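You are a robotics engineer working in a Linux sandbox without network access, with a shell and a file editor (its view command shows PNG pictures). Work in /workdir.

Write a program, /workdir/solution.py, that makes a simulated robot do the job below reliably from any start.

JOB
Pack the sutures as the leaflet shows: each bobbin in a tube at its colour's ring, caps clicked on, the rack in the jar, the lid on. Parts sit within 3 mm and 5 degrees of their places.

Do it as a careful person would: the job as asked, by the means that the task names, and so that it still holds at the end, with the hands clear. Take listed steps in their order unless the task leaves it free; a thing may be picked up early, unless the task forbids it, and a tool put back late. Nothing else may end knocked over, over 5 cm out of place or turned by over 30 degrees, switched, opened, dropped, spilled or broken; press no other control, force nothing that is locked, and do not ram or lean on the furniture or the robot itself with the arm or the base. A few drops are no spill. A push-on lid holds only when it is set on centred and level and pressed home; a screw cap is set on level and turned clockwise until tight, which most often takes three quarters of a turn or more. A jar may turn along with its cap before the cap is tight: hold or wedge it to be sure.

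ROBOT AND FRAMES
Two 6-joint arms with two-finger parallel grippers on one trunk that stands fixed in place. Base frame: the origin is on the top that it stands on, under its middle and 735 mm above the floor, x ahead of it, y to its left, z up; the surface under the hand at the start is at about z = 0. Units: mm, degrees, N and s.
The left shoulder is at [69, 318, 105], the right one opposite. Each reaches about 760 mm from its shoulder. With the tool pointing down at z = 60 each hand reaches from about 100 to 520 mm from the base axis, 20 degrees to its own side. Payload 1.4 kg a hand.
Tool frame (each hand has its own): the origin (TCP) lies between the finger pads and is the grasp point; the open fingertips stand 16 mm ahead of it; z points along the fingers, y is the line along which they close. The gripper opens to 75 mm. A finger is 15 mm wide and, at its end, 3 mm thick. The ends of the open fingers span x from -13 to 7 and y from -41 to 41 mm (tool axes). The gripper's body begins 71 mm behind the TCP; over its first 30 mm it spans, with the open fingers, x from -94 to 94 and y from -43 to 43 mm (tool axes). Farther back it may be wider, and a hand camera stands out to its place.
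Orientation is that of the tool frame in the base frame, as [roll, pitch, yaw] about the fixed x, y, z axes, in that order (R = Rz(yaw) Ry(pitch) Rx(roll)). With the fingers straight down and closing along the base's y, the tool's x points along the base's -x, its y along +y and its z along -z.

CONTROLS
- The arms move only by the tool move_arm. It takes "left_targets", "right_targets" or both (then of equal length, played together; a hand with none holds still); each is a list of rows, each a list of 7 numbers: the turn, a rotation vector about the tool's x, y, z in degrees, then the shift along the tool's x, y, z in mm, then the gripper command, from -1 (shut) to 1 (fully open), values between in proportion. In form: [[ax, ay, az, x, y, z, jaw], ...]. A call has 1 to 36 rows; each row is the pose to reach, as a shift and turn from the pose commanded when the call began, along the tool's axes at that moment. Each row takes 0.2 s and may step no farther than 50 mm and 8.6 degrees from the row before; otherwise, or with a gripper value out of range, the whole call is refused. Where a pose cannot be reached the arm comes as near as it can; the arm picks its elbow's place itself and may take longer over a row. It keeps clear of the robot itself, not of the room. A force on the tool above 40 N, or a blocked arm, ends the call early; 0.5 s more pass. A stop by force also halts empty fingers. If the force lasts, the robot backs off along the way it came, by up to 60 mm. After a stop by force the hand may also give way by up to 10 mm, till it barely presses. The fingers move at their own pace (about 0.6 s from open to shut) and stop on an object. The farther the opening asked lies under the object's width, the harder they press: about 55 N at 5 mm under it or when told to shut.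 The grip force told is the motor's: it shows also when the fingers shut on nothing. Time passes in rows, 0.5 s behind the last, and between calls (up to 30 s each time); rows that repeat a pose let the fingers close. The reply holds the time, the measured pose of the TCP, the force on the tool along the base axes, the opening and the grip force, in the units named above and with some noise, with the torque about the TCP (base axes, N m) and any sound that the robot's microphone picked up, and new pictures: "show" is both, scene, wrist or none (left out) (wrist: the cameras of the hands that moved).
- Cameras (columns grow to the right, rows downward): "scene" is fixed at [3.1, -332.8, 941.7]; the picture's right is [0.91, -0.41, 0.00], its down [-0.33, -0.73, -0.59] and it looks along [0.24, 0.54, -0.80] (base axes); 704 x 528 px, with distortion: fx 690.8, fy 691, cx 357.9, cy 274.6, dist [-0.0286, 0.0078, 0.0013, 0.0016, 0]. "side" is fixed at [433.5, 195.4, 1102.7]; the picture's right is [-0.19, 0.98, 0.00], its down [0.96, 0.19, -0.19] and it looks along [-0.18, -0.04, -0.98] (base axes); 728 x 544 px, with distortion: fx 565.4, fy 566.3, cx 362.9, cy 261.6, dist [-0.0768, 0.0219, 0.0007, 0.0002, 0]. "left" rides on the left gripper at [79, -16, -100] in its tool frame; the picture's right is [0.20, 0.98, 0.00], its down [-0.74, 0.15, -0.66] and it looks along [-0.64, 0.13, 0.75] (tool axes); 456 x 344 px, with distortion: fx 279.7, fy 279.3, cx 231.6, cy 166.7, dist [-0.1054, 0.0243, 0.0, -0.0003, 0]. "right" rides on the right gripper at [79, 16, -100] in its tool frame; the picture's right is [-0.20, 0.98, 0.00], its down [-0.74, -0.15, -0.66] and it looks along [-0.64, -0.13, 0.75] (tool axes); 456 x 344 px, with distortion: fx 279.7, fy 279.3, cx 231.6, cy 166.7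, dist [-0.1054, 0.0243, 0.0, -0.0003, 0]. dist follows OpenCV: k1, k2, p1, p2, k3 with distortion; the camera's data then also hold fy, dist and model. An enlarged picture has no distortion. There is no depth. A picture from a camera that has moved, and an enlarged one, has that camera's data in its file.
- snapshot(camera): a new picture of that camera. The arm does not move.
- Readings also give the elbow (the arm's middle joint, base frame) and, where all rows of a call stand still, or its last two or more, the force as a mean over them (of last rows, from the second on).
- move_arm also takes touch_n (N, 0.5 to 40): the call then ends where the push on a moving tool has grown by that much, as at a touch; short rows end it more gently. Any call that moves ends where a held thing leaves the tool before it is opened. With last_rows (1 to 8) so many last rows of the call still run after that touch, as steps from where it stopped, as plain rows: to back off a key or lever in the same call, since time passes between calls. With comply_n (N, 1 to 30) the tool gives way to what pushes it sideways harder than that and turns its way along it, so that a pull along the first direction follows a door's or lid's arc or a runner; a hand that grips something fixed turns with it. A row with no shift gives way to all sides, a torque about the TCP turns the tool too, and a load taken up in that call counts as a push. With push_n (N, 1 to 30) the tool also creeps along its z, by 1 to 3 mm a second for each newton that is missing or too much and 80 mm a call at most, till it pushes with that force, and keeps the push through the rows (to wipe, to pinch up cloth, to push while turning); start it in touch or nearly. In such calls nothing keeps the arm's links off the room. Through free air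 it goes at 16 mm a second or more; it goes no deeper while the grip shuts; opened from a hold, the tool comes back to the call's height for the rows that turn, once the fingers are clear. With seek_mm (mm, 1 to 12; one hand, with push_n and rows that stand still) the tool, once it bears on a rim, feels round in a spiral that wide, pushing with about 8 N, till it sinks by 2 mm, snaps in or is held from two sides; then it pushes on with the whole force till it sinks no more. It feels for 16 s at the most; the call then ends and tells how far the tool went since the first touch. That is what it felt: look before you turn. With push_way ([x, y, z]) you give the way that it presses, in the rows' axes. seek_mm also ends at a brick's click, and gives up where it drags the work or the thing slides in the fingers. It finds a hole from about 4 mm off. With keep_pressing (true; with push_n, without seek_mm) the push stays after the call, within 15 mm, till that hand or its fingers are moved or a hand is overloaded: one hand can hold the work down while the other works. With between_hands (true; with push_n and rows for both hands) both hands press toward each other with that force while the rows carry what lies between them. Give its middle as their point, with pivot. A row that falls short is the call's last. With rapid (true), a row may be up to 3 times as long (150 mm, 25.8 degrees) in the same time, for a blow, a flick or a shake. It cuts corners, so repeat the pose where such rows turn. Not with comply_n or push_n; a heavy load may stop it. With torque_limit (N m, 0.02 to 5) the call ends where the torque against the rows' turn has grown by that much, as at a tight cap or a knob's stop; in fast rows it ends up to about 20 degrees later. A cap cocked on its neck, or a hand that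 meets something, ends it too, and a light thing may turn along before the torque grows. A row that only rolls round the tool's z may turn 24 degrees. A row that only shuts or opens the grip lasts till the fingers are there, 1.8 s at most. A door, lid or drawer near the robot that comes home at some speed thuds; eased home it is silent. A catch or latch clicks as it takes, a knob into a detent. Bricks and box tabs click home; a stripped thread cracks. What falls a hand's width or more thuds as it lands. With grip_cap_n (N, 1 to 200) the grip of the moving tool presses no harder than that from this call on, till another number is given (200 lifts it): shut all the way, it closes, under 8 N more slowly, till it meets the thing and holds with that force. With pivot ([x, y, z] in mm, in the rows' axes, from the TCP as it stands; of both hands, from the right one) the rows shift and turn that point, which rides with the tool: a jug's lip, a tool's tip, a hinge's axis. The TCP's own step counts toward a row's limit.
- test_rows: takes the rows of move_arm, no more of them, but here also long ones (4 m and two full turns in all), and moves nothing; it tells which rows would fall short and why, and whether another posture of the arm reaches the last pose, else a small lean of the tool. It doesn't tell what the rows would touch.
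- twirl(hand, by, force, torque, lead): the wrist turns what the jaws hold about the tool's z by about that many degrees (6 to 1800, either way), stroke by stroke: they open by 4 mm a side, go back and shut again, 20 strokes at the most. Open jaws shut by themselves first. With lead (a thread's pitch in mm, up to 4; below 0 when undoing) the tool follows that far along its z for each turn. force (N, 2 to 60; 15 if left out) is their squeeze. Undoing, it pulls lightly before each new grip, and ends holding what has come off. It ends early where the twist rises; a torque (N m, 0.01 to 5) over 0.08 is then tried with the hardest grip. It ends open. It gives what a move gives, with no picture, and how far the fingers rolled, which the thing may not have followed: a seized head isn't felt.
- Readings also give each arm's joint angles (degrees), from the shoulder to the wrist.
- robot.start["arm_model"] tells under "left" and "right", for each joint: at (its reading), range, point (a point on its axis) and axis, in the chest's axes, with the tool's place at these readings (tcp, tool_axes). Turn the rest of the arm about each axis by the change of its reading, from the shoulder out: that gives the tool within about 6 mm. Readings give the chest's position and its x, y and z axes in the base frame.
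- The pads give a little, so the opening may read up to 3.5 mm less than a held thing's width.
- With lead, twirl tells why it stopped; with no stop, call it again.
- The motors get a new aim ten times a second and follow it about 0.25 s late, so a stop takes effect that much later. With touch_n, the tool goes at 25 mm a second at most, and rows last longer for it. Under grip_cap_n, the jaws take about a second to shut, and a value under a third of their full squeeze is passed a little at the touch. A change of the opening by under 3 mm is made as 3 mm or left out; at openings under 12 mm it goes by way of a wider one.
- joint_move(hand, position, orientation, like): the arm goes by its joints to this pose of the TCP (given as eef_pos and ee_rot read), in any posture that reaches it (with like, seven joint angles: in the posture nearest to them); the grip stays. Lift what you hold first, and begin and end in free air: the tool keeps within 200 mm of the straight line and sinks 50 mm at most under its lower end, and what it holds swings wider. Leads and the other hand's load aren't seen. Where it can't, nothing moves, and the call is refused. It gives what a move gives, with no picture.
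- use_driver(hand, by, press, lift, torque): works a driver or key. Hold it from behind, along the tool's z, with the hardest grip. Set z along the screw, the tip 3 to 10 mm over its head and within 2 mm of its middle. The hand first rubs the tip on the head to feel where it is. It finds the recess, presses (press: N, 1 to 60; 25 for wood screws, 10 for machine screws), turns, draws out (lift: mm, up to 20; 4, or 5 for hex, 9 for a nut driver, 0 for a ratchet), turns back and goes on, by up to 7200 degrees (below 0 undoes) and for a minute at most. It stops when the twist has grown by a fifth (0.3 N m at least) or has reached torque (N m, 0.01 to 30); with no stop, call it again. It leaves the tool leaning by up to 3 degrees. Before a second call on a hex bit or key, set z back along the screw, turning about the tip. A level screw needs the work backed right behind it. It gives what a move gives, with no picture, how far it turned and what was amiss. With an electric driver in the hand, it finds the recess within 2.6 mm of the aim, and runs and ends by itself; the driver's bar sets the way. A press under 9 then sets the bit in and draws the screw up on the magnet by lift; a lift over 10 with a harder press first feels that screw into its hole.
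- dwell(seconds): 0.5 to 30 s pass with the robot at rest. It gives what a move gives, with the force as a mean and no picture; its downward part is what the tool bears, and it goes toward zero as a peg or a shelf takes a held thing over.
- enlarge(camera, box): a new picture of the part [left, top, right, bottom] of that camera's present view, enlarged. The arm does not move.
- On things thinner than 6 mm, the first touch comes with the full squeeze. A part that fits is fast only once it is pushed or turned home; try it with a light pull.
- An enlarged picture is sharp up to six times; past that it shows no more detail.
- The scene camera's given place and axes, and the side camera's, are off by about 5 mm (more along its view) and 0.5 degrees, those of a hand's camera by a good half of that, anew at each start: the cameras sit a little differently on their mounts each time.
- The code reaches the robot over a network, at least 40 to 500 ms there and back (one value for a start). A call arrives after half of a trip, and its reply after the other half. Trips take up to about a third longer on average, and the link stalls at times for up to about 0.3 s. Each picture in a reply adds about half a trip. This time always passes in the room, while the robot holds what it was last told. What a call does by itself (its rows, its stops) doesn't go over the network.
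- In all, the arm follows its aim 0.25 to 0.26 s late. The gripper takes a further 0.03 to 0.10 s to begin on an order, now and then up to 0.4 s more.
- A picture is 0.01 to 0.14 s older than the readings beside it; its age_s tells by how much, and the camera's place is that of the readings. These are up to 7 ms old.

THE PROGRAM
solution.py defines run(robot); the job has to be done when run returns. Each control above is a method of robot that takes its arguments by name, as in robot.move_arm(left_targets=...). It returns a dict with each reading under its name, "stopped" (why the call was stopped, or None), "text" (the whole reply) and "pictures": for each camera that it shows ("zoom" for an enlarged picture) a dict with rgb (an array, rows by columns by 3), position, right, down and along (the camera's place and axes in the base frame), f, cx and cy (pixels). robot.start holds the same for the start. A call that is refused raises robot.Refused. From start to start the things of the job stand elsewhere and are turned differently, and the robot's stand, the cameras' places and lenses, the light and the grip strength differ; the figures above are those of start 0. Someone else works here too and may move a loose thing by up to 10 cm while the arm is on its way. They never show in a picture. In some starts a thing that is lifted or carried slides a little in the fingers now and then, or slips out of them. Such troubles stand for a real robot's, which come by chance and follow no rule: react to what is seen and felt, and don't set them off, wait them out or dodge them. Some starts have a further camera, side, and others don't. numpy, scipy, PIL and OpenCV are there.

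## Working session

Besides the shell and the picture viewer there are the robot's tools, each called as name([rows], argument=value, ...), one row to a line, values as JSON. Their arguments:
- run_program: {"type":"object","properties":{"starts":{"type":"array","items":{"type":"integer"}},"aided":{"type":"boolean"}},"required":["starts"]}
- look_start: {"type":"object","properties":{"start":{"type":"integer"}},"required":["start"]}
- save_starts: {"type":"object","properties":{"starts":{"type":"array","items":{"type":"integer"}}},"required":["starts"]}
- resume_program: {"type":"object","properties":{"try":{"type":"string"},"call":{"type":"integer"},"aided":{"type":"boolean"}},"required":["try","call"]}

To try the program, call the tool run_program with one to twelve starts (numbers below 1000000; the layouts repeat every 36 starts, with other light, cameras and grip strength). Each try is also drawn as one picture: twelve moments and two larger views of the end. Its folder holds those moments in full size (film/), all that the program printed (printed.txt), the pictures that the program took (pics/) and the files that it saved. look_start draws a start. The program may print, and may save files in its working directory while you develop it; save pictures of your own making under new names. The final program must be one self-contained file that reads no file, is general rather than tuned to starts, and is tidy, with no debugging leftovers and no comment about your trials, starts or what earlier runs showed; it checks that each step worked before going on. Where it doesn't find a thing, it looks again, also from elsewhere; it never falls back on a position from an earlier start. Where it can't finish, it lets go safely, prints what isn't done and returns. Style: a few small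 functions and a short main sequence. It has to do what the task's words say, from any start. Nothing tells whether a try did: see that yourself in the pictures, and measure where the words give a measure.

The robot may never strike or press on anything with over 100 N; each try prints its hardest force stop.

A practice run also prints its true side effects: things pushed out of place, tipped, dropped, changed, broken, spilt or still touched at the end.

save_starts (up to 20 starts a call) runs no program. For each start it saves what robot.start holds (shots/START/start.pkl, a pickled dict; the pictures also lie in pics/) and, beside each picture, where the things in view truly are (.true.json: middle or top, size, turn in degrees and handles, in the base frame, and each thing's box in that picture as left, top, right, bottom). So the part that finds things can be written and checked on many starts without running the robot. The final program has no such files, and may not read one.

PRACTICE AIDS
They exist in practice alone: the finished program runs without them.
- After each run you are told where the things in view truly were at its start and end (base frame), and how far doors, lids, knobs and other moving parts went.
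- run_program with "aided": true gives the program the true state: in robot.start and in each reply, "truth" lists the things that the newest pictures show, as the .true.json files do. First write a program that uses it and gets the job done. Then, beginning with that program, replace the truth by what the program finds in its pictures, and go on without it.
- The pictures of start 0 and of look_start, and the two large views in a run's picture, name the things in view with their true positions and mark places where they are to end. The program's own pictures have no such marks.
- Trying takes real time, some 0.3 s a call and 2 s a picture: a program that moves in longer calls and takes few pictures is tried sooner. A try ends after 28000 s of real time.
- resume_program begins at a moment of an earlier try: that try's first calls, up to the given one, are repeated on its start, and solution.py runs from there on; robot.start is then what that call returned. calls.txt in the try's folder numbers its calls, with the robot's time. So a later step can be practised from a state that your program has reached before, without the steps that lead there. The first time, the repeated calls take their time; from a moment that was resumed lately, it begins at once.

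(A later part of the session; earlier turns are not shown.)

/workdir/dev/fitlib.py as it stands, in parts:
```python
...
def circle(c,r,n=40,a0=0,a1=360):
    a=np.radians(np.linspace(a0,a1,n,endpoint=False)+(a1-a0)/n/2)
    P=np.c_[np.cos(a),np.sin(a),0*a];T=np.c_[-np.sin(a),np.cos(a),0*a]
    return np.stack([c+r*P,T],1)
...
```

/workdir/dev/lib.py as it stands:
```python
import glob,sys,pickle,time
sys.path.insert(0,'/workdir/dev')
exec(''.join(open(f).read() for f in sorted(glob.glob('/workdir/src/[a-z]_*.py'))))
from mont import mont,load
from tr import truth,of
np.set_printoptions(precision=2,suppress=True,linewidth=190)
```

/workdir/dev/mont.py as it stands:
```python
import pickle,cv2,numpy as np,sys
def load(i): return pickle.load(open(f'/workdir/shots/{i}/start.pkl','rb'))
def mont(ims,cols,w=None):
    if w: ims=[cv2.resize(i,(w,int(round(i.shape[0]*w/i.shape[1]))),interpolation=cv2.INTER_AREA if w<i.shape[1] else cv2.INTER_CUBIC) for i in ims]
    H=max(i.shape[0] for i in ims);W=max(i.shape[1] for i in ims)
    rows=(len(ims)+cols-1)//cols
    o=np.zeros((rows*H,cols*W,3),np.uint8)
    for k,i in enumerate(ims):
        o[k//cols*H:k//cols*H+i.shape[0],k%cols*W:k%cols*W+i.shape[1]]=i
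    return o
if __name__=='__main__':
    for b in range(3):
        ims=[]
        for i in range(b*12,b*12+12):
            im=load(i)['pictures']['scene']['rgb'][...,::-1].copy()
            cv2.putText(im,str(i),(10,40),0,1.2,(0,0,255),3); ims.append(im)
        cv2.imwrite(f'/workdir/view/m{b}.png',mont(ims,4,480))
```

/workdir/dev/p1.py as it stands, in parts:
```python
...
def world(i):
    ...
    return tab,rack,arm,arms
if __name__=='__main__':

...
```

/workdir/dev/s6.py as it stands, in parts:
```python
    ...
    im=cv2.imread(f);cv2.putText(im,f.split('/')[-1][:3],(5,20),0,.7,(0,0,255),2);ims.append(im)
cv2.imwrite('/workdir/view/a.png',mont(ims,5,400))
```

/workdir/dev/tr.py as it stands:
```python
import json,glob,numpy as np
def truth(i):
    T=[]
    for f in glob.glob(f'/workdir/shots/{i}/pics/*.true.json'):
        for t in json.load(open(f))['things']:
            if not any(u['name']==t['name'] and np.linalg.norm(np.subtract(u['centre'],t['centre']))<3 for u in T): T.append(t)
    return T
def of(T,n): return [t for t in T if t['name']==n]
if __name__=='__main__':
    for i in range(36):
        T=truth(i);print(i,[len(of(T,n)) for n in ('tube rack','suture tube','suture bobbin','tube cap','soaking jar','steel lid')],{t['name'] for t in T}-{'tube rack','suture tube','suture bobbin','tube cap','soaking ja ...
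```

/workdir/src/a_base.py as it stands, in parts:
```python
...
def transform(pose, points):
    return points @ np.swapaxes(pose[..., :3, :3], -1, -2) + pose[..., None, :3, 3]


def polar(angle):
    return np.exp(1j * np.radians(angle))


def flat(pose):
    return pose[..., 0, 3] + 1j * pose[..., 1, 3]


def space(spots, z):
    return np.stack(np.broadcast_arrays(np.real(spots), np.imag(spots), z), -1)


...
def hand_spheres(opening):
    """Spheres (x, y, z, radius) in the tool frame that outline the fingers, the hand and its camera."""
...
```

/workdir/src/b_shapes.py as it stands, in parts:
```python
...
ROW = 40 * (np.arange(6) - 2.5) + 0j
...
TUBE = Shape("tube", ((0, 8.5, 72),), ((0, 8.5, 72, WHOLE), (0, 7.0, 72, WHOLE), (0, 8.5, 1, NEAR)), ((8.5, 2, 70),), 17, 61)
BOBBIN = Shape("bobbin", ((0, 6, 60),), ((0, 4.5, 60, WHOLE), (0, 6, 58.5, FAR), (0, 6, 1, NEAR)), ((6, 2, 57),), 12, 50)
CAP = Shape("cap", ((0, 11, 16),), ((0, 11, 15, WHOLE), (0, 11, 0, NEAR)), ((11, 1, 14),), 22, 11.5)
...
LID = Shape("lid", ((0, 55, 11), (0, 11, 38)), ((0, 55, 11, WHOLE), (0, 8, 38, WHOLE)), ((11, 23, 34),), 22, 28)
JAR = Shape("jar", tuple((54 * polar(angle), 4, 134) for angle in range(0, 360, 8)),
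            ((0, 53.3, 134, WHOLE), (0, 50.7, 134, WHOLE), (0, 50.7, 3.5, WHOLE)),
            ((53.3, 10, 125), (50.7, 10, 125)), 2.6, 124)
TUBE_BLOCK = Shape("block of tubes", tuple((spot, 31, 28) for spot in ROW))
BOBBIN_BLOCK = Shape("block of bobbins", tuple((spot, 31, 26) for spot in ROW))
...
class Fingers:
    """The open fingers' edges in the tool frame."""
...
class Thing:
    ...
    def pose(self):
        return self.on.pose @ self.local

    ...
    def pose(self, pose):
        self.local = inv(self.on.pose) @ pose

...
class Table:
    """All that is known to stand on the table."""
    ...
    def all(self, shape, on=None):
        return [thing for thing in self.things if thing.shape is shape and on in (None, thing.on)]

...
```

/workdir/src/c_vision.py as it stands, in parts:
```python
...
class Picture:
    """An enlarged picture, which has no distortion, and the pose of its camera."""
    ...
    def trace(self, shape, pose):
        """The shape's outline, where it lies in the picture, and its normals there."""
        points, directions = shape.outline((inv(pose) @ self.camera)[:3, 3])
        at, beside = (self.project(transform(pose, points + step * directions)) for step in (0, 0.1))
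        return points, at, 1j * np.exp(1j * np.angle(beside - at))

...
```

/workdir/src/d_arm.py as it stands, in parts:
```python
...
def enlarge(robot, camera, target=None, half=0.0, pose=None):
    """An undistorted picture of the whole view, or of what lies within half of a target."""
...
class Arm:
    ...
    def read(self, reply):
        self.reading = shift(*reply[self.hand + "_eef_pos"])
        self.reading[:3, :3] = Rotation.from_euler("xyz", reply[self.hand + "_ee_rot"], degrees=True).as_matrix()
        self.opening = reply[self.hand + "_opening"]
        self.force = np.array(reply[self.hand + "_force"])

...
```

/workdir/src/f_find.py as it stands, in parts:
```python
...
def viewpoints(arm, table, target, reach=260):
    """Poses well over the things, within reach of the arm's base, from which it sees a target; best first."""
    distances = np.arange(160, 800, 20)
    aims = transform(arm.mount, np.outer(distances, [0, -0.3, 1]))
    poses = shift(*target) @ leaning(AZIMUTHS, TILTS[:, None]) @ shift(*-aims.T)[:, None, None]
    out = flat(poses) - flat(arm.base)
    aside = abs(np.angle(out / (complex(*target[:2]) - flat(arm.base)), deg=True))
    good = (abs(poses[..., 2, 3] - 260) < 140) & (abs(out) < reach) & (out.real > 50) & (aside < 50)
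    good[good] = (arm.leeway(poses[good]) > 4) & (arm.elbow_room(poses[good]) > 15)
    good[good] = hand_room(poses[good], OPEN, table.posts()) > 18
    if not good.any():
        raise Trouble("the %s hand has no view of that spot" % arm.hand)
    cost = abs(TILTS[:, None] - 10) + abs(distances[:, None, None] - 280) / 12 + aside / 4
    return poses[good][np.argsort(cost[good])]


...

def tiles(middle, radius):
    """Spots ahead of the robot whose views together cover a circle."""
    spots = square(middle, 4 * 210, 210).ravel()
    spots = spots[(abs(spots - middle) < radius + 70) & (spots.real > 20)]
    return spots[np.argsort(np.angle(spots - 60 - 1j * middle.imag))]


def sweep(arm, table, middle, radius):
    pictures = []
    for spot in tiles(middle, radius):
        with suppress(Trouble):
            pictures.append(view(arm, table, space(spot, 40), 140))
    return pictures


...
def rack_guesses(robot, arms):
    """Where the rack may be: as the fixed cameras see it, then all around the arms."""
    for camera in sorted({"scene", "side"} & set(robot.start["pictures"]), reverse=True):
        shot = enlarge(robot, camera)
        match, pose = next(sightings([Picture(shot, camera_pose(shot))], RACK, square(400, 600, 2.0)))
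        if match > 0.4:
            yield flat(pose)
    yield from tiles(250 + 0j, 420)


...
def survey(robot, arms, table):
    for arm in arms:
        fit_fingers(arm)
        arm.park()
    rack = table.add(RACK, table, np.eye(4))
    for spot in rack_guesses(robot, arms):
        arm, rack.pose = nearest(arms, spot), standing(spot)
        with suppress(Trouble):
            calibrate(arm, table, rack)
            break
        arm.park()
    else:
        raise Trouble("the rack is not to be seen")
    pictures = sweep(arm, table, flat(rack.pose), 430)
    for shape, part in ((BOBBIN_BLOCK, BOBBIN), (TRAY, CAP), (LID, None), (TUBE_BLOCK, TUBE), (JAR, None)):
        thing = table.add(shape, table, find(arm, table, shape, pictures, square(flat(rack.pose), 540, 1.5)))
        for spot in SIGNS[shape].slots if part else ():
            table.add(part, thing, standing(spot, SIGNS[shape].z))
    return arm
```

run_program(starts=[0,29,26,21], aided=true)

```text
start 0: the program ran to its end; ended at 229 s after 82 calls; force stops 0; side effects: none; picture: runs/010_start0/film.png
truly, at the start (base frame, mm): tube rack middle [222.0, 218.0, 59.0], turned -71.0 degrees; suture tube middle [365.0, 502.0, 41.0], turned 28.0 degrees; suture bobbin middle [253.0, 429.0, 35.0], turned 8.0 degrees; suture tube middle [383.0, 466.0, 41.0], turned 28.0 degrees; suture bobbin middle [236.0, 548.0, 35.0], turned 8.0 degrees; suture tube middle [402.0, 431.0, 41.0], turned 28.0 degrees; suture bobbin middle [265.0, 350.0, 35.0], turned 8.0 degrees; suture tube middle [420.0, 396.0, 41.0], turned 28.0 degrees; suture bobbin middle [242.0, 509.0, 35.0], turned 8.0 degrees; suture tube middle [439.0, 360.0, 41.0], turned 28.0 degrees; suture bobbin middle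 [259.0, 390.0, 35.0], turned 8.0 degrees; suture tube middle [457.0, 325.0, 41.0], turned 28.0 degrees; suture bobbin middle [247.0, 469.0, 35.0], turned 8.0 degrees; soaking jar middle [424.0, -144.0, 67.0], turned -14.0 degrees; steel lid middle [430.0, 81.0, 19.0], turned -9.0 degrees; tube cap middle [238.0, 70.0, 12.0], turned -2.0 degrees
truly, at the end (base frame, mm): tube rack middle [222.0, 218.0, 59.0], turned -71.0 degrees; suture tube middle [365.0, 502.0, 41.0], turned 28.0 degrees; suture bobbin middle [253.0, 429.0, 35.0], turned 8.0 degrees; suture tube middle [383.0, 466.0, 41.0], turned 28.0 degrees; suture bobbin middle [236.0, 548.0, 35.0], turned 8.0 degrees; suture tube middle [402.0, 431.0, 41.0], turned 28.0 degrees; suture bobbin middle [265.0, 350.0, 35.0], turned 8.0 degrees; suture tube middle [420.0, 396.0, 41.0], turned 28.0 degrees; suture bobbin middle [242.0, 509.0, 35.0], turned 8.0 degrees; suture tube middle [439.0, 360.0, 41.0], turned 28.0 degrees; suture bobbin middle [259.0, 390.0, 35.0], turned 8.0 degrees; suture tube middle [457.0, 325.0, 41.0], turned 28.0 degrees; suture bobbin middle [247.0, 469.0, 35.0], turned 8.0 degrees; soaking jar middle [424.0, -144.0, 67.0], turned -14.0 degrees; steel lid middle [430.0, 81.0, 19.0], turned -9.0 degrees; tube cap middle [238.0, 70.0, 12.0], turned -2.0 degrees

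start 29: the program ran to its end; ended at 141 s after 68 calls; force stops 0; side effects: none; picture: runs/010_start29/film.png
truly, at the start (base frame, mm): tube rack middle [304.0, 237.0, 59.0], turned 108.0 degrees; suture tube middle [424.0, 533.0, 41.0], turned -13.0 degrees; suture bobbin middle [174.0, 377.0, 35.0], turned -9.0 degrees; suture tube middle [415.0, 494.0, 41.0], turned -13.0 degrees; suture bobbin middle [193.0, 495.0, 35.0], turned -9.0 degrees; suture tube middle [406.0, 455.0, 41.0], turned -13.0 degrees; suture bobbin middle [161.0, 298.0, 35.0], turned -9.0 degrees; suture tube middle [397.0, 416.0, 41.0], turned -13.0 degrees; suture bobbin middle [186.0, 455.0, 35.0], turned -9.0 degrees; suture tube middle [388.0, 377.0, 41.0], turned -13.0 degrees; suture bobbin middle [167.0, 337.0, 35.0], turned -9.0 degrees; suture tube middle [379.0, 338.0, 41.0], turned -13.0 degrees; suture bobbin middle [180.0, 416.0, 35.0], turned -9.0 degrees; soaking jar middle [517.0, -80.0, 67.0], turned 59.0 degrees; steel lid middle [402.0, 70.0, 19.0], turned -6.0 degrees; tube cap middle [203.0, 79.0, 12.0], turned -12.0 degrees
truly, at the end (base frame, mm): tube rack middle [304.0, 237.0, 59.0], turned 108.0 degrees; suture tube middle [424.0, 533.0, 41.0], turned -13.0 degrees; suture bobbin middle [174.0, 377.0, 35.0], turned -9.0 degrees; suture tube middle [415.0, 494.0, 41.0], turned -13.0 degrees; suture bobbin middle [193.0, 495.0, 35.0], turned -9.0 degrees; suture tube middle [406.0, 455.0, 41.0], turned -13.0 degrees; suture bobbin middle [161.0, 298.0, 35.0], turned -9.0 degrees; suture tube middle [397.0, 416.0, 41.0], turned -13.0 degrees; suture bobbin middle [186.0, 455.0, 35.0], turned -9.0 degrees; suture tube middle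 [388.0, 377.0, 41.0], turned -13.0 degrees; suture bobbin middle [167.0, 337.0, 35.0], turned -9.0 degrees; suture tube middle [379.0, 338.0, 41.0], turned -13.0 degrees; suture bobbin middle [180.0, 416.0, 35.0], turned -9.0 degrees; soaking jar middle [517.0, -80.0, 67.0], turned 59.0 degrees; steel lid middle [402.0, 70.0, 19.0], turned -6.0 degrees; tube cap middle [203.0, 79.0, 12.0], turned -12.0 degrees
 square(flat(rack.pose), 540, 1.5)))
                                    ~~~~^^^^^^^^^^^^^^^^^^^^^^^^^^^^^^^^^^^^^^^^^^^^^^^^^^^^^^^^^^^^^^^^
  File "solution.py", line 615, in find
    raise Trouble("the %s is not to be seen" % shape.name)
<run_path>.Trouble: the block of bobbins is not to be seen

start 26: the program ran to its end; ended at 135 s after 67 calls; force stops 0; side effects: none; picture: runs/010_start26/film.png
truly, at the start (base frame, mm): tube rack middle [320.0, -229.0, 59.0], turned -31.0 degrees; suture tube middle [267.0, 112.0, 41.0], turned 46.0 degrees; suture bobbin middle [160.0, -148.0, 35.0], turned 76.0 degrees; suture tube middle [295.0, 85.0, 41.0], turned 46.0 degrees; suture bobbin middle [44.0, -119.0, 35.0], turned 76.0 degrees; suture tube middle [324.0, 57.0, 41.0], turned 46.0 degrees; suture bobbin middle [238.0, -168.0, 35.0], turned 76.0 degrees; suture tube middle [353.0, 29.0, 41.0], turned 46.0 degrees; suture bobbin middle [83.0, -128.0, 35.0], turned 76.0 degrees; suture tube middle [382.0, 2.0, 41.0], turned 46.0 degrees; suture bobbin middle [199.0, -158.0, 35.0], turned 76.0 degrees; suture tube middle [411.0, -26.0, 41.0], turned 46.0 degrees; suture bobbin middle [121.0, -138.0, 35.0], turned 76.0 degrees; soaking jar middle [726.0, -405.0, 67.0], turned -140.0 degrees; steel lid middle [574.0, -264.0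, 19.0], turned -158.0 degrees; tube cap middle [382.0, -381.0, 12.0], turned 24.0 degrees
truly, at the end (base frame, mm): tube rack middle [320.0, -229.0, 59.0], turned -31.0 degrees; suture tube middle [267.0, 112.0, 41.0], turned 46.0 degrees; suture bobbin middle [160.0, -148.0, 35.0], turned 76.0 degrees; suture tube middle [295.0, 85.0, 41.0], turned 46.0 degrees; suture bobbin middle [44.0, -119.0, 35.0], turned 76.0 degrees; suture tube middle [324.0, 57.0, 41.0], turned 46.0 degrees; suture bobbin middle [238.0, -168.0, 35.0], turned 76.0 degrees; suture tube middle [353.0, 29.0, 41.0], turned 46.0 degrees; suture bobbin middle [83.0, -128.0, 35.0], turned 76.0 degrees; suture tube middle [382.0, 2.0, 41.0], turned 46.0 degrees; suture bobbin middle [199.0, -158.0, 35.0], turned 76.0 degrees; suture tube middle [411.0, -26.0, 41.0], turned 46.0 degrees; suture bobbin middle [121.0, -138.0, 35.0], turned 76.0 degrees; soaking jar middle [726.0, -405.0, 67.0], turned -140.0 degrees; steel lid middle [574.0, -264.0, 19.0], turned -158.0 degrees; tube cap middle [382.0, -381.0, 12.0], turned 24.0 degrees
 square(flat(rack.pose), 540, 1.5)))
                                    ~~~~^^^^^^^^^^^^^^^^^^^^^^^^^^^^^^^^^^^^^^^^^^^^^^^^^^^^^^^^^^^^^^^^
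  File "solution.py", line 615, in find
    raise Trouble("the %s is not to be seen" % shape.name)
<run_path>.Trouble: the block of bobbins is not to be seen

start 21: the program ran to its end; ended at 256 s after 91 calls; force stops 0; side effects: none; picture: runs/010_start21/film.png
truly, at the start (base frame, mm): tube rack middle [371.0, 82.0, 59.0], turned 172.0 degrees; suture tube middle [443.0, 396.0, 41.0], turned 5.0 degrees; suture bobbin middle [268.0, 293.0, 35.0], turned -23.0 degrees; suture tube middle [446.0, 356.0, 41.0], turned 5.0 degrees; suture bobbin middle [315.0, 404.0, 35.0], turned -23.0 degrees; suture tube middle [450.0, 316.0, 41.0], turned 5.0 degrees; suture bobbin middle [237.0, 220.0, 35.0], turned -23.0 degrees; suture tube middle [453.0, 277.0, 41.0], turned 5.0 degrees; suture bobbin middle [299.0, 367.0, 35.0], turned -23.0 degrees; suture tube middle [456.0, 237.0, 41.0], turned 5.0 degrees; suture bobbin middle [253.0, 257.0, 35.0], turned -23.0 degrees; suture tube middle [460.0, 197.0, 41.0], turned 5.0 degrees; suture bobbin middle [284.0, 330.0, 35.0], turned -23.0 degrees; soaking jar middle [399.0, -308.0, 67.0], turned 29.0 degrees; steel lid middle [371.0, -111.0, 19.0], turned -32.0 degrees; tube cap middle [132.0, 39.0, 12.0], turned 13.0 degrees
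truly, at the end (base frame, mm): tube rack middle [371.0, 82.0, 59.0], turned 172.0 degrees; suture tube middle [443.0, 396.0, 41.0], turned 5.0 degrees; suture bobbin middle [268.0, 293.0, 35.0], turned -23.0 degrees; suture tube middle [446.0, 356.0, 41.0], turned 5.0 degrees; suture bobbin middle [315.0, 404.0, 35.0], turned -23.0 degrees; suture tube middle [450.0, 316.0, 41.0], turned 5.0 degrees; suture bobbin middle [237.0, 220.0, 35.0], turned -23.0 degrees; suture tube middle [453.0, 277.0, 41.0], turned 5.0 degrees; suture bobbin middle [299.0, 367.0, 35.0], turned -23.0 degrees; suture tube middle [456.0, 237.0, 41.0], turned 5.0 degrees; suture bobbin middle [253.0, 257.0, 35.0], turned -23.0 degrees; suture tube middle [460.0, 197.0, 41.0], turned 5.0 degrees; suture bobbin middle [284.0, 330.0, 35.0], turned -23.0 degrees; soaking jar middle [399.0, -308.0, 67.0], turned 29.0 degrees; steel lid middle [371.0, -111.0, 19.0], turned -32.0 degrees; tube cap middle [132.0, 39.0, 12.0], turned 13.0 degrees
```

```bash
cd /workdir/runs; for s in 0 29 26 21; do echo == $s; grep -E 'fit|errors|sightings|FOUND|TROUBLE|done|stopped' 010_start$s/log.txt | grep -v 'fit rack' | cut -c1-190; done; grep 'fit rack' 010_start0/log.txt | cut -c1-170
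```

```text
== 0
[  2    0.8]  fit fingers pic2 share 0.92 at[ 1.83 -2.77  1.08] lean[ 0. -0.] moved[ 0.63  0.03 -0.92  0.    0.   -0.  ]
[  6    7.8]  fit fingers pic6 share 0.97 at[-5.34  2.46 -1.74] lean[-0.  0.] moved[ 0.66 -0.34 -0.54 -0.   -0.    0.  ]
[  9   14.8]  sightings rack pics [9] 1 0.78@220+218j 0.31@572+396j 0.26@726+148j 0.26@278+202j
[ 11   21.2]  errors 1 rack [225.28 212.54] worst 1.1 offsets [-0.    0.4   0.07  2.14 -2.29  0.4 ]
[ 13   29.0]  errors 2 rack [224.93 215.85] worst 1.4 offsets [ 0.01  0.35 -0.12  2.61 -2.64 -2.07]
[ 16   40.1]  errors 3 rack [223.54 215.1 ] worst 2.1 offsets [ 0.    0.49 -0.38  3.01 -2.4  -0.66]
[ 18   47.4]  errors 4 rack [223.34 215.06] worst 2.5 offsets [-0.04  0.38 -0.3   2.9  -2.16 -0.81]
[ 20   54.0]  errors 5 rack [223.37 214.7 ] worst 2.4 offsets [-0.06  0.44 -0.3   2.82 -2.04 -0.71]
[ 22   58.2]  errors 6 rack [223.23 215.29] worst 2.9 offsets [-0.06  0.62 -0.3   2.9  -1.99 -1.13]
[ 24   64.9]  errors 7 rack [222.97 215.62] worst 3.0 offsets [-0.07  0.6  -0.41  3.   -1.96 -1.55]
[ 26   68.9]  errors 8 rack [222.96 215.57] worst 3.2 offsets [-0.08  0.58 -0.42  3.01 -1.93 -1.51]
[ 52  107.7]  sightings block of bobbins pics [28, 30, 32] 13 0.85@250+450j 0.61@260+370j 0.60@236+529j 0.53@619+237j
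[ 54  115.8]  sightings block of bobbins pics [54] 1 0.85@250+450j 0.60@261+370j 0.57@239+530j 0.31@304+487j
[ 54  115.8]  sightings tray of caps pics [28, 30, 32] 13 0.73@266+12j 0.39@260+72j 0.39@410+486j 0.37@709-197j
[ 56  125.8]  sightings tray of caps pics [56] 1 0.70@266+13j 0.40@261+73j 0.34@291-66j 0.32@207+24j
[ 56  125.8]  sightings lid pics [28, 30, 32] 13 0.94@431+79j 0.44@487+376j 0.38@728+180j 0.38@658+607j
[ 58  138.0]  sightings lid pics [58] 1 0.95@433+78j 0.16@477+131j 0.12@377+36j 0.10@409+133j
[ 58  138.0]  sightings block of tubes pics [28, 30, 32] 13 0.57@412+414j 0.43@376+486j 0.43@613+238j 0.40@623+148j
[ 60  148.3]  sightings block of tubes pics [60] 1 0.53@413+414j 0.44@377+486j 0.28@485+450j 0.28@449+342j
[ 60  148.3]  sightings jar pics [28, 30, 32] 13 0.62@431-153j 0.51@607+562j 0.46@568-83j 0.37@614+195j
[ 62  177.8]  sightings jar pics [62] 1 0.63@430-154j 0.20@391-108j 0.19@506-82j 0.16@461-211j
[ 62  177.8] FOUND rack (223+215.6j)
[ 62  177.8] FOUND block of bobbins (250+449.6j)
[ 62  177.8] FOUND tray of caps (266.5+12.6j)
[ 62  177.8] FOUND lid (433.5+78.1j)
[ 62  177.8] FOUND block of tubes (413+413.6j)
[ 62  177.8] FOUND jar (430.5-154.4j)
[ 66  191.7]  errors 1 rack [224.17 220.32] worst 1.0 offsets [-0.    0.42  0.13  3.09 -0.24  1.14]
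[ 68  196.3]  errors 2 rack [223.59 222.86] worst 1.8 offsets [ 0.03  0.89  0.6   2.14 -0.54  1.78]
[ 70  201.5]  errors 3 rack [223.77 221.37] worst 1.7 offsets [ 0.04  0.85  0.56  2.11 -0.71  1.97]
[ 72  204.8]  errors 4 rack [224.1  220.94] worst 2.0 offsets [ 0.03  0.88  0.43  2.24 -0.68  2.  ]
[ 74  208.8]  errors 5 rack [223.08 221.2 ] worst 2.0 offsets [ 0.04  0.78  0.61  2.12 -0.69  1.84]
[ 76  212.6]  errors 6 rack [222.9  221.31] worst 2.1 offsets [ 0.03  0.84  0.66  2.05 -0.69  1.85]
[ 78  216.3]  errors 7 rack [222.11 221.2 ] worst 2.8 offsets [ 0.03  0.75  0.7   2.09 -0.71  1.79]
[ 80  220.2]  errors 8 rack [221.8  221.06] worst 2.8 offsets [ 0.04  0.74  0.66  2.15 -0.74  1.72]
[ 82  229.4] done; real 148 cpu 74
== 29
[  2    0.8]  fit fingers pic2 share 0.97 at[-3.11  4.53  3.83] lean[ 0. -0.] moved[ 0.49  0.13 -0.57  0.    0.    0.  ]
[  6    7.5]  fit fingers pic6 share 0.95 at[ 0.74 -1.36  0.46] lean[-0.  0.] moved[ 1.14 -0.16 -1.54 -0.   -0.    0.  ]
[  9   14.3]  sightings rack pics [9] 1 0.74@302+238j 0.35@226+0j 0.30@-50+4j 0.30@106-560j
[ 11   20.0]  errors 1 rack [306.22 235.52] worst 0.7 offsets [ 0.    0.37  0.   -0.56  1.19 -0.43]
[ 13   27.6]  errors 2 rack [305.3  237.14] worst 1.5 offsets [-0.01  0.47 -0.11 -0.12  1.29 -2.1 ]
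[ 16   39.1]  errors 3 rack [305.35 238.72] worst 2.1 offsets [ 0.01  0.81 -0.11 -0.04  0.97 -2.93]
[ 18   46.2]  errors 4 rack [305.05 237.85] worst 2.3 offsets [-0.01  0.79 -0.23  0.2   1.09 -2.06]
[ 20   51.0]  errors 5 rack [305.28 237.89] worst 3.2 offsets [ 0.01  0.55 -0.39  0.37  0.89 -1.95]
[ 22   56.8]  errors 6 rack [304.93 238.12] worst 3.2 offsets [-0.02  0.47 -0.63  0.58  0.92 -2.21]
[ 24   63.4]  errors 7 rack [304.7 238.3] worst 3.3 offsets [-0.01  0.49 -0.94  0.84  0.89 -2.19]
[ 26   68.8]  errors 8 rack [304.77 238.23] worst 3.3 offsets [-0.01  0.56 -0.95  0.79  0.88 -2.16]
[ 60  118.3]  sightings block of bobbins pics [28, 30, 32] 17 0.59@690-110j 0.58@608+238j 0.55@402+439j 0.54@744-138j
[ 62  129.9]  sightings block of bobbins pics [62] 1 0.40@648-122j 0.32@728-39j 0.31@654-9j 0.29@599-85j
[ 64  133.1]  sightings block of bobbins pics [64] 1 0.51@603+237j 0.40@605+139j 0.39@532+241j 0.37@663+234j
[ 66  136.3]  sightings block of bobbins pics [66] 1 0.54@402+438j 0.41@425+514j 0.35@491+462j 0.34@384+360j
[ 68  140.4]  sightings block of bobbins pics [68] 1 0.39@673-126j 0.31@802-76j 0.29@716-174j 0.28@731-45j
[ 68  140.4] done; real 68 cpu 19
== 26
[  2    0.8]  fit fingers pic2 share 0.92 at[0.57 1.6  5.  ] lean[ 0. -0.] moved[ 0.17  0.4   1.4   0.    0.   -0.  ]
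[  6    8.2]  fit fingers pic6 share 0.99 at[ 0.14  1.08 -0.76] lean[-0.  0.] moved[ 0.54 -0.12 -0.36 -0.   -0.    0.  ]
[  9   14.2]  sightings rack pics [9] 1 0.77@320-228j 0.29@328+370j 0.28@876-208j 0.27@270-194j
[ 11   19.8]  errors 1 rack [ 321.14 -226.46] worst 0.8 offsets [-0.    0.41 -0.02 -1.36  1.46 -0.45]
[ 13   27.2]  errors 2 rack [ 321.3  -226.43] worst 0.9 offsets [-0.    0.43 -0.05 -1.29  1.65 -0.77]
[ 15   37.2]  errors 3 rack [ 320.82 -225.95] worst 0.9 offsets [-0.01  0.43 -0.16 -1.04  1.56 -1.34]
[ 17   43.9]  errors 4 rack [ 321.09 -226.77] worst 1.2 offsets [-0.02  0.15 -0.06 -0.92  1.71 -1.11]
[ 19   48.7]  errors 5 rack [ 320.93 -226.94] worst 1.4 offsets [-0.02  0.09 -0.03 -0.8   1.66 -1.13]
[ 21   54.4]  errors 6 rack [ 320.88 -226.91] worst 1.3 offsets [-0.02  0.03 -0.17 -0.68  1.7  -1.2 ]
[ 23   61.3]  errors 7 rack [ 320.81 -227.2 ] worst 1.6 offsets [-0.01 -0.02 -0.24 -0.65  1.73 -0.88]
[ 25   66.9]  errors 8 rack [ 320.77 -227.3 ] worst 1.6 offsets [-0.   -0.04 -0.3  -0.56  1.72 -0.84]
[ 59  115.3]  sightings block of bobbins pics [27, 29, 31] 17 0.57@460+218j 0.54@417+166j 0.49@760-350j 0.48@498+266j
[ 61  124.5]  sightings block of bobbins pics [61] 1 0.57@504+287j 0.55@467+239j 0.49@426+185j 0.38@549+345j
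[ 63  126.8]  sightings block of bobbins pics [63] 1 0.53@456+226j 0.47@408+163j 0.37@503+288j 0.36@365+107j
[ 65  130.8]  sightings block of bobbins pics [65] 1 0.29@759-350j 0.27@754-462j 0.25@835-358j 0.23@694-444j
[ 67  134.8]  sightings block of bobbins pics [67] 1 0.55@523+316j 0.54@480+259j 0.49@444+209j 0.45@561+367j
[ 67  134.8] done; real 74 cpu 20
== 21
[  2    0.8]  fit fingers pic2 share 0.96 at[ 0.58 -1.07 -5.01] lean[-0. -0.] moved[ 0.18  0.13 -0.61  0.   -0.   -0.  ]
[  6    8.3]  fit fingers pic6 share 0.98 at[-5.14 -2.81  4.45] lean[ 0. -0.] moved[ 0.06 -0.01 -0.75  0.    0.   -0.  ]
[  9   14.5]  sightings rack pics [9] 1 0.88@370+80j 0.33@836+102j 0.30@182-28j 0.27@796+52j
[ 11   20.6]  errors 1 rack [377.71  78.53] worst 1.2 offsets [ 0.    0.58  0.13  2.77  0.45 -0.54]
[ 13   27.9]  errors 2 rack [375.27  77.21] worst 2.3 offsets [ 0.01  0.66 -0.47  3.44  0.04  1.42]
[ 15   37.9]  errors 3 rack [373.44  74.68] worst 2.3 offsets [ 0.01  0.87 -0.5   3.35  0.44  2.88]
[ 17   44.6]  errors 4 rack [373.05  78.24] worst 2.8 offsets [ 0.07  1.05 -0.45  3.87  0.79  1.95]
[ 19   49.6]  errors 5 rack [372.81  78.71] worst 2.8 offsets [ 0.04  0.87 -0.26  3.82  0.9   1.85]
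[ 21   55.3]  errors 6 rack [372.97  78.99] worst 3.2 offsets [ 0.04  0.83 -0.33  3.89  0.88  1.79]
[ 23   61.4]  errors 7 rack [372.77  79.31] worst 3.4 offsets [ 0.03  0.88 -0.33  3.89  0.89  1.56]
[ 25   65.8]  errors 8 rack [372.91  79.38] worst 3.6 offsets [ 0.04  0.83 -0.33  3.91  0.86  1.54]
[ 61  115.1]  sightings block of bobbins pics [27, 29, 31] 18 0.83@277+310j 0.70@308+385j 0.65@764+262j 0.65@697+270j
[ 63  126.2]  sightings block of bobbins pics [63] 1 0.89@277+310j 0.63@246+236j 0.58@308+384j 0.31@217+162j
[ 63  126.2]  sightings tray of caps pics [27, 29, 31] 18 0.79@170-8j 0.46@698+436j 0.43@635+432j 0.41@770+438j
[ 65  138.7]  sightings tray of caps pics [65] 1 0.75@170-9j 0.37@131-72j 0.34@213-80j 0.33@87-1j
[ 65  138.7]  sightings lid pics [27, 29, 31] 18 0.78@373-114j 0.43@721+496j 0.41@848+472j 0.41@650+420j
[ 67  156.7]  sightings lid pics [67] 1 0.79@372-115j 0.12@372-48j 0.12@386-186j 0.09@445-172j
[ 67  156.7]  sightings block of tubes pics [27, 29, 31] 18 0.56@454+295j 0.46@553+271j 0.44@632+268j 0.44@563+190j
[ 69  171.3]  sightings block of tubes pics [69] 1 0.51@453+294j 0.40@447+374j 0.32@562+250j 0.31@510+318j
[ 69  171.3]  sightings jar pics [27, 29, 31] 18 0.63@403-314j 0.43@584-233j 0.37@571+403j 0.36@554+240j
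[ 71  205.1]  sightings jar pics [71] 1 0.70@401-314j 0.20@481-251j 0.13@461-309j 0.13@356-236j
[ 71  205.1] FOUND rack (372.9+79.4j)
[ 71  205.1] FOUND block of bobbins (276.9+310.4j)
[ 71  205.1] FOUND tray of caps (170.4-8.6j)
[ 71  205.1] FOUND lid (371.9-115.1j)
[ 71  205.1] FOUND block of tubes (452.9+294.4j)
[ 71  205.1] FOUND jar (400.9-313.6j)
[ 75  217.9]  errors 1 rack [383.03  75.2 ] worst 0.6 offsets [ 0.    0.2   0.06  1.23  1.21 -1.21]
[ 77  222.7]  errors 2 rack [371.14  84.28] worst 1.8 offsets [ 0.03  0.88  0.16  0.7  -0.38 -2.99]
[ 79  227.1]  errors 3 rack [370.09  84.36] worst 1.7 offsets [ 0.03  0.8   0.24  0.8  -0.35 -3.4 ]
[ 81  231.4]  errors 4 rack [369.53  84.27] worst 1.9 offsets [ 0.04  0.78  0.22  0.83 -0.4  -3.33]
[ 83  235.9]  errors 5 rack [369.45  84.47] worst 1.9 offsets [ 0.05  0.89  0.21  0.77 -0.42 -3.3 ]
[ 85  239.5]  errors 6 rack [369.21  84.38] worst 2.0 offsets [ 0.06  0.84  0.2   0.81 -0.45 -3.42]
[ 87  243.1]  errors 7 rack [369.26  84.19] worst 2.0 offsets [ 0.06  0.89  0.19  0.78 -0.46 -3.32]
[ 89  246.4]  errors 8 rack [369.53  83.91] worst 1.9 offsets [ 0.04  0.89  0.23  0.75 -0.43 -3.36]
[ 91  255.6] done; real 182 cpu 106
[ 11   21.2]  fit rack pic11 share 0.93 at[-12.41 -91.5  276.57] lean[ 0.29 42.37] moved[-1.37  0.22  0.5   1.33 -5.06  2.14]
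[ 13   29.0]  fit rack pic13 share 0.94 at[  2.9  -86.76 228.38] lean[-1.06 41.37] moved[-0.39  1.26 -1.25 -1.48 -2.73 -1.  ]
[ 16   40.1]  fit rack pic16 share 0.92 at[ -0.53 -95.17 219.62] lean[-3.44 50.19] moved[-0.61 -0.84 -0.4   0.48 -0.04  1.  ]
[ 18   47.4]  fit rack pic18 share 0.93 at[  3.84 -94.43 223.72] lean[-3.91 49.69] moved[-0.94  0.01  0.75 -0.03 -0.58 -0.05]
[ 20   54.0]  fit rack pic20 share 0.91 at[  0.15 -86.11 251.95] lean[ 0.73 33.98] moved[ 0.34 -0.23  1.36  0.88  2.63  0.04]
[ 22   58.2]  fit rack pic22 share 0.93 at[   4.08 -106.44  257.87] lean[-4.41 49.91] moved[ 0.21  0.69 -0.11  0.12 -0.51 -0.29]
[ 24   64.9]  fit rack pic24 share 0.90 at[ -0.28 -90.01 252.87] lean[ 1.62 33.88] moved[-0.38 -0.85  3.42  3.42  1.63  0.28]
[ 26   68.9]  fit rack pic26 share 0.94 at[   4.26 -102.14  240.57] lean[-4.05 49.98] moved[ 0.32 -0.45 -0.11 -0.06 -0.11  0.78]
[ 66  191.7]  fit rack pic66 share 0.96 at[  14.28 -147.21  490.86] lean[ 8.34 53.74] moved[ 1.41  3.81 -1.93  0.37  0.17 -1.5 ]
[ 68  196.3]  fit rack pic68 share 0.83 at[  -7.2  -139.36  338.62] lean[ 9.16 56.31] moved[-2.98 -4.47  0.85 -0.03  0.04  0.7 ]
[ 70  201.5]  fit rack pic70 share 0.92 at[  -3.33 -163.24  422.07] lean[ 7.97 56.53] moved[ 0.28 -0.59 -0.1   0.14 -0.01  0.94]
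[ 72  204.8]  fit rack pic72 share 0.89 at[  -9.35 -145.2   338.27] lean[ 9.24 56.55] moved[ 0.02  0.74 -0.31  0.07 -0.14  0.53]
[ 74  208.8]  fit rack pic74 share 0.93 at[  -5.3  -152.57  396.36] lean[ 4.83 51.86] moved[ 0.08 -1.06  0.4  -0.11 -0.18  0.42]
[ 76  212.6]  fit rack pic76 share 0.93 at[   0.54 -155.46  412.83] lean[ 5.71 53.65] moved[-0.16  0.47 -0.52 -0.95 -2.91 -2.8 ]
[ 78  216.3]  fit rack pic78 share 0.91 at[  -3.63 -134.69  325.59] lean[ 7.17 55.89] moved[-0.07 -0.6   0.48 -0.02 -0.17  0.69]
[ 80  220.2]  fit rack pic80 share 0.92 at[  -6.59 -187.52  506.19] lean[ 7.58 56.  ] moved[ 1.43  1.05 -0.45 -0.07  0.05  0.84]
```

```bash
cd /workdir/dev && cat > v1.py <<'E'
from lib import *
# usage: v1.py run first last [cols] [w]: montage of the program's pictures with the fits drawn
def state(run): return pickle.load(open(f'/workdir/runs/{run}/state.pkl','rb'))
SH={s.name:s for s in list(globals().values()) if isinstance(s,Shape)}
def drawn(S,i,scale=1,fits=True,which='pose'):
    sh=S['shots'][i];im=cv2.resize(sh['rgb'][...,::-1],None,fx=scale,fy=scale,interpolation=cv2.INTER_CUBIC)
    for f in S['fits']:
        if f['id']==i and fits:
            P=Picture(sh,f['camera']);s=SH.get(f['name']);s=replace(s,hidden=f['hidden']) if s else Fingers()
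            for a in P.trace(s,f[which])[1]:
                if abs(a)<2000: cv2.circle(im,(int(((a.real+.5)*scale-.5)*8),int(((a.imag+.5)*scale-.5)*8)),int(4+2*scale),(255,0,255),-1,cv2.LINE_AA,3)
    cv2.putText(im,str(i),(5,22),0,.8,(0,0,255),2);return im
if __name__=='__main__':
    S=state(sys.argv[1]);a=sys.argv[2]
    ids=[int(x) for x in a.split(',')] if '-' not in a else [i for i in S['shots'] if int(a.split('-')[0])<=i<=int(a.split('-')[1])]
    cols=int(sys.argv[3]);sc=float(sys.argv[4])
    cv2.imwrite('/workdir/view/a.png',mont([drawn(S,i,sc,len(sys.argv)<6) for i in ids],cols))
E
python v1.py 010_start29 27-60 6 0.7
```

```text
(no output)
```

View /workdir/view/a.png

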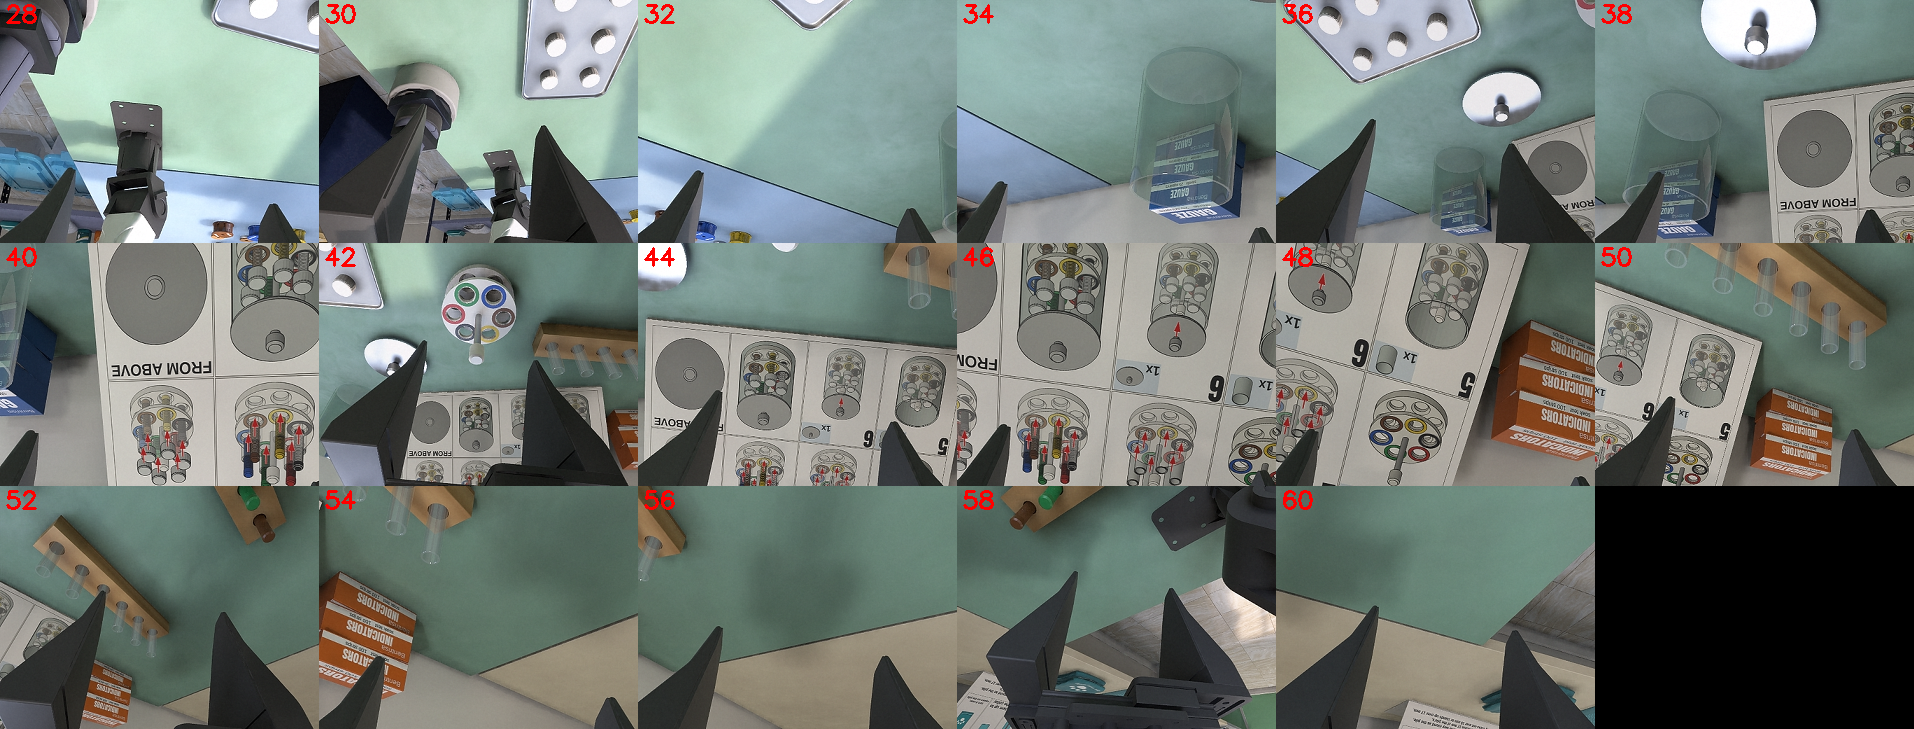

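```bash
cd /workdir && python - <<'E'
s=open('/workdir/src/f_find.py').read()
a=s.index('def tiles');b=s.index('def sweep')
s=s[:a]+'''def tiles(arm, middle, radius):
    """Spots around an arm whose views together cover a circle."""
    rings = ((120, 50), (220, 45), (380, 30), (590, 22))
    spots = sorted(((bearing, out) for out, step in rings for bearing in np.linspace(-100, 100, 200 // step + 1)))
    spots = np.array([flat(arm.base) + out * polar(bearing) for bearing, out in spots])
    return spots[abs(spots - middle) < radius + 60]


'''+s[b:]
s=s.replace('tiles(middle, radius):\n        with','tiles(arm, middle, radius):\n        with')
s=s.replace("    yield from tiles(250 + 0j, 420)\n","    for arm in arms:\n        yield from tiles(arm, flat(arm.base) + 200, 250)\n")
s=s.replace("(aside < 50)","(aside < 75)")
open('/workdir/src/f_find.py','w').write(s)
E
cd dev; cat > p3.py <<'E'
from p1 import *
def fake(arm,pose,target,half):
    lens=arm.robot.start['pictures'][arm.hand];box=[]
    rob=types.SimpleNamespace(start=arm.robot.start,enlarge=lambda camera,box:{'pictures':{'zoom':box}})
    b=enlarge(rob,arm.hand,target,half,pose@arm.mount);return pose@arm.mount,b,lens
def seen(arm,v,P):
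    cam,b,lens=v
    def pr(P,cam):
        L=transform(inv(cam),P);r=L[:,:2]/np.maximum(L[:,2:],1);return lens['f']*r*(1-.105*np.minimum(1,(r**2).sum(1)))[:,None]+[lens['cx'],lens['cy']]
    u=pr(P,cam);ok=(u>b[:2]).all(1)&(u<b[2:]).all(1)
    F=hand_spheres(75)[:-12,:3]
    for s in(1,-1):
        h=cv2.convexHull(pr(F[F[:,1]*s>0],arm.mount).astype(np.float32));ok&=np.array([cv2.pointPolygonTest(h,tuple(map(float,x)),False)<0 for x in u])
    return ok&(u[:,1]<290)
for i in range(36):
    tab,rack,arm,arms=world(i);sp=flat(rack.pose);t0=Table();t0.things=[rack];V=[];none=0
    for s in tiles(arm,sp,430):
        try: V.append(fake(arm,viewpoints(arm,t0,space(s,40))[0],space(s,40),140))
        except Trouble: none+=1
    o=f'{i} {len(V)} none {none}'
    for sh in(BOBBIN,TUBE,CAP,LID,JAR):
        o+=' | '+sh.name[:3]+' '
        for th in tab.all(sh):
            r=max(abs(a)+b for a,b,_ in sh.posts);P=transform(th.pose,np.vstack([space(r*polar(np.arange(0,360,45)),z) for z in(21 if sh in(TUBE,BOBBIN) else 0,sh.top)]))
            o+=str(sum(seen(arm,v,P).mean()>.85 for v in V))
    for B in(BOBBIN_BLOCK,TUBE_BLOCK):
        th=tab.all(B)[0];tg=space(flat(th.pose),30)
        try: v=fake(arm,viewpoints(arm,t0,tg)[0],tg,170);o+=' v'+str(seen(arm,v,transform(th.pose,space(ROW,45))).sum())
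        except Trouble: o+=' vNONE'
    print(o)
E
python p3.py
```

```text
0 16 none 4 | bob 442235 | tub 455412 | cap 2 | lid 2 | jar 1 v5 v6
1 17 none 4 | bob 322335 | tub 452233 | cap 1 | lid 2 | jar 1 v5 v6
2 16 none 4 | bob 134332 | tub 234342 | cap 3 | lid 3 | jar 1 v6 v6
3 17 none 4 | bob 443233 | tub 433234 | cap 2 | lid 2 | jar 1 v6 v6
4 17 none 4 | bob 232232 | tub 343442 | cap 1 | lid 2 | jar 1 v5 v6
5 16 none 4 | bob 334332 | tub 234344 | cap 1 | lid 4 | jar 1 v6 v6
6 16 none 4 | bob 244323 | tub 323434 | cap 3 | lid 3 | jar 0 v6 v6
7 16 none 4 | bob 334323 | tub 333344 | cap 2 | lid 2 | jar 1 v6 v6
8 17 none 4 | bob 212134 | tub 324434 | cap 1 | lid 1 | jar 1 v5 v6
9 17 none 4 | bob 443243 | tub 324445 | cap 1 | lid 2 | jar 1 v6 v6
10 16 none 4 | bob 222233 | tub 234444 | cap 2 | lid 2 | jar 1 v4 v6
11 16 none 4 | bob 342133 | tub 332422 | cap 0 | lid 2 | jar 1 v6 v6
12 16 none 4 | bob 441235 | tub 443123 | cap 2 | lid 2 | jar 2 v6 v6
13 17 none 4 | bob 443233 | tub 323434 | cap 0 | lid 2 | jar 1 v6 v6
14 16 none 3 | bob 332101 | tub 564334 | cap 4 | lid 3 | jar 2 v6 v6
15 17 none 4 | bob 223333 | tub 243223 | cap 1 | lid 3 | jar 1 v5 v6
16 16 none 4 | bob 123223 | tub 244441 | cap 1 | lid 1 | jar 1 v5 v6
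17 16 none 4 | bob 235442 | tub 334454 | cap 1 | lid 1 | jar 1 v6 v6
18 17 none 4 | bob 542233 | tub 454114 | cap 1 | lid 2 | jar 1 v6 v6
19 17 none 4 | bob 344133 | tub 443124 | cap 1 | lid 2 | jar 2 v5 v6
20 16 none 4 | bob 344323 | tub 324544 | cap 2 | lid 2 | jar 1 v6 v6
21 16 none 3 | bob 323544 | tub 332444 | cap 2 | lid 3 | jar 2 v5 v6
22 16 none 4 | bob 124322 | tub 244352 | cap 2 | lid 2 | jar 1 v6 v6
23 16 none 3 | bob 235422 | tub 423435 | cap 2 | lid 3 | jar 1 v6 v6
24 17 none 4 | bob 221212 | tub 344321 | cap 6 | lid 1 | jar 2 v6 v6
25 17 none 4 | bob 122223 | tub 244445 | cap 3 | lid 2 | jar 2 v5 v6
26 17 none 4 | bob 432011 | tub 454332 | cap 5 | lid 3 | jar 1 v6 v6
27 16 none 3 | bob 432102 | tub 365344 | cap 3 | lid 3 | jar 2 v6 v6
28 17 none 4 | bob 222143 | tub 343233 | cap 2 | lid 1 | jar 1 v5 v6
29 17 none 4 | bob 232433 | tub 454312 | cap 1 | lid 2 | jar 2 v5 v6
30 16 none 3 | bob 243211 | tub 364444 | cap 3 | lid 3 | jar 2 v6 v6
31 16 none 4 | bob 224421 | tub 333444 | cap 1 | lid 2 | jar 1 v6 v6
32 16 none 4 | bob 235422 | tub 233234 | cap 1 | lid 3 | jar 0 v6 v6
33 16 none 3 | bob 223343 | tub 223445 | cap 1 | lid 4 | jar 1 v5 v6
34 17 none 4 | bob 422333 | tub 234436 | cap 1 | lid 2 | jar 1 v6 v6
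35 17 none 4 | bob 542233 | tub 454422 | cap 2 | lid 2 | jar 1 v6 v6
```

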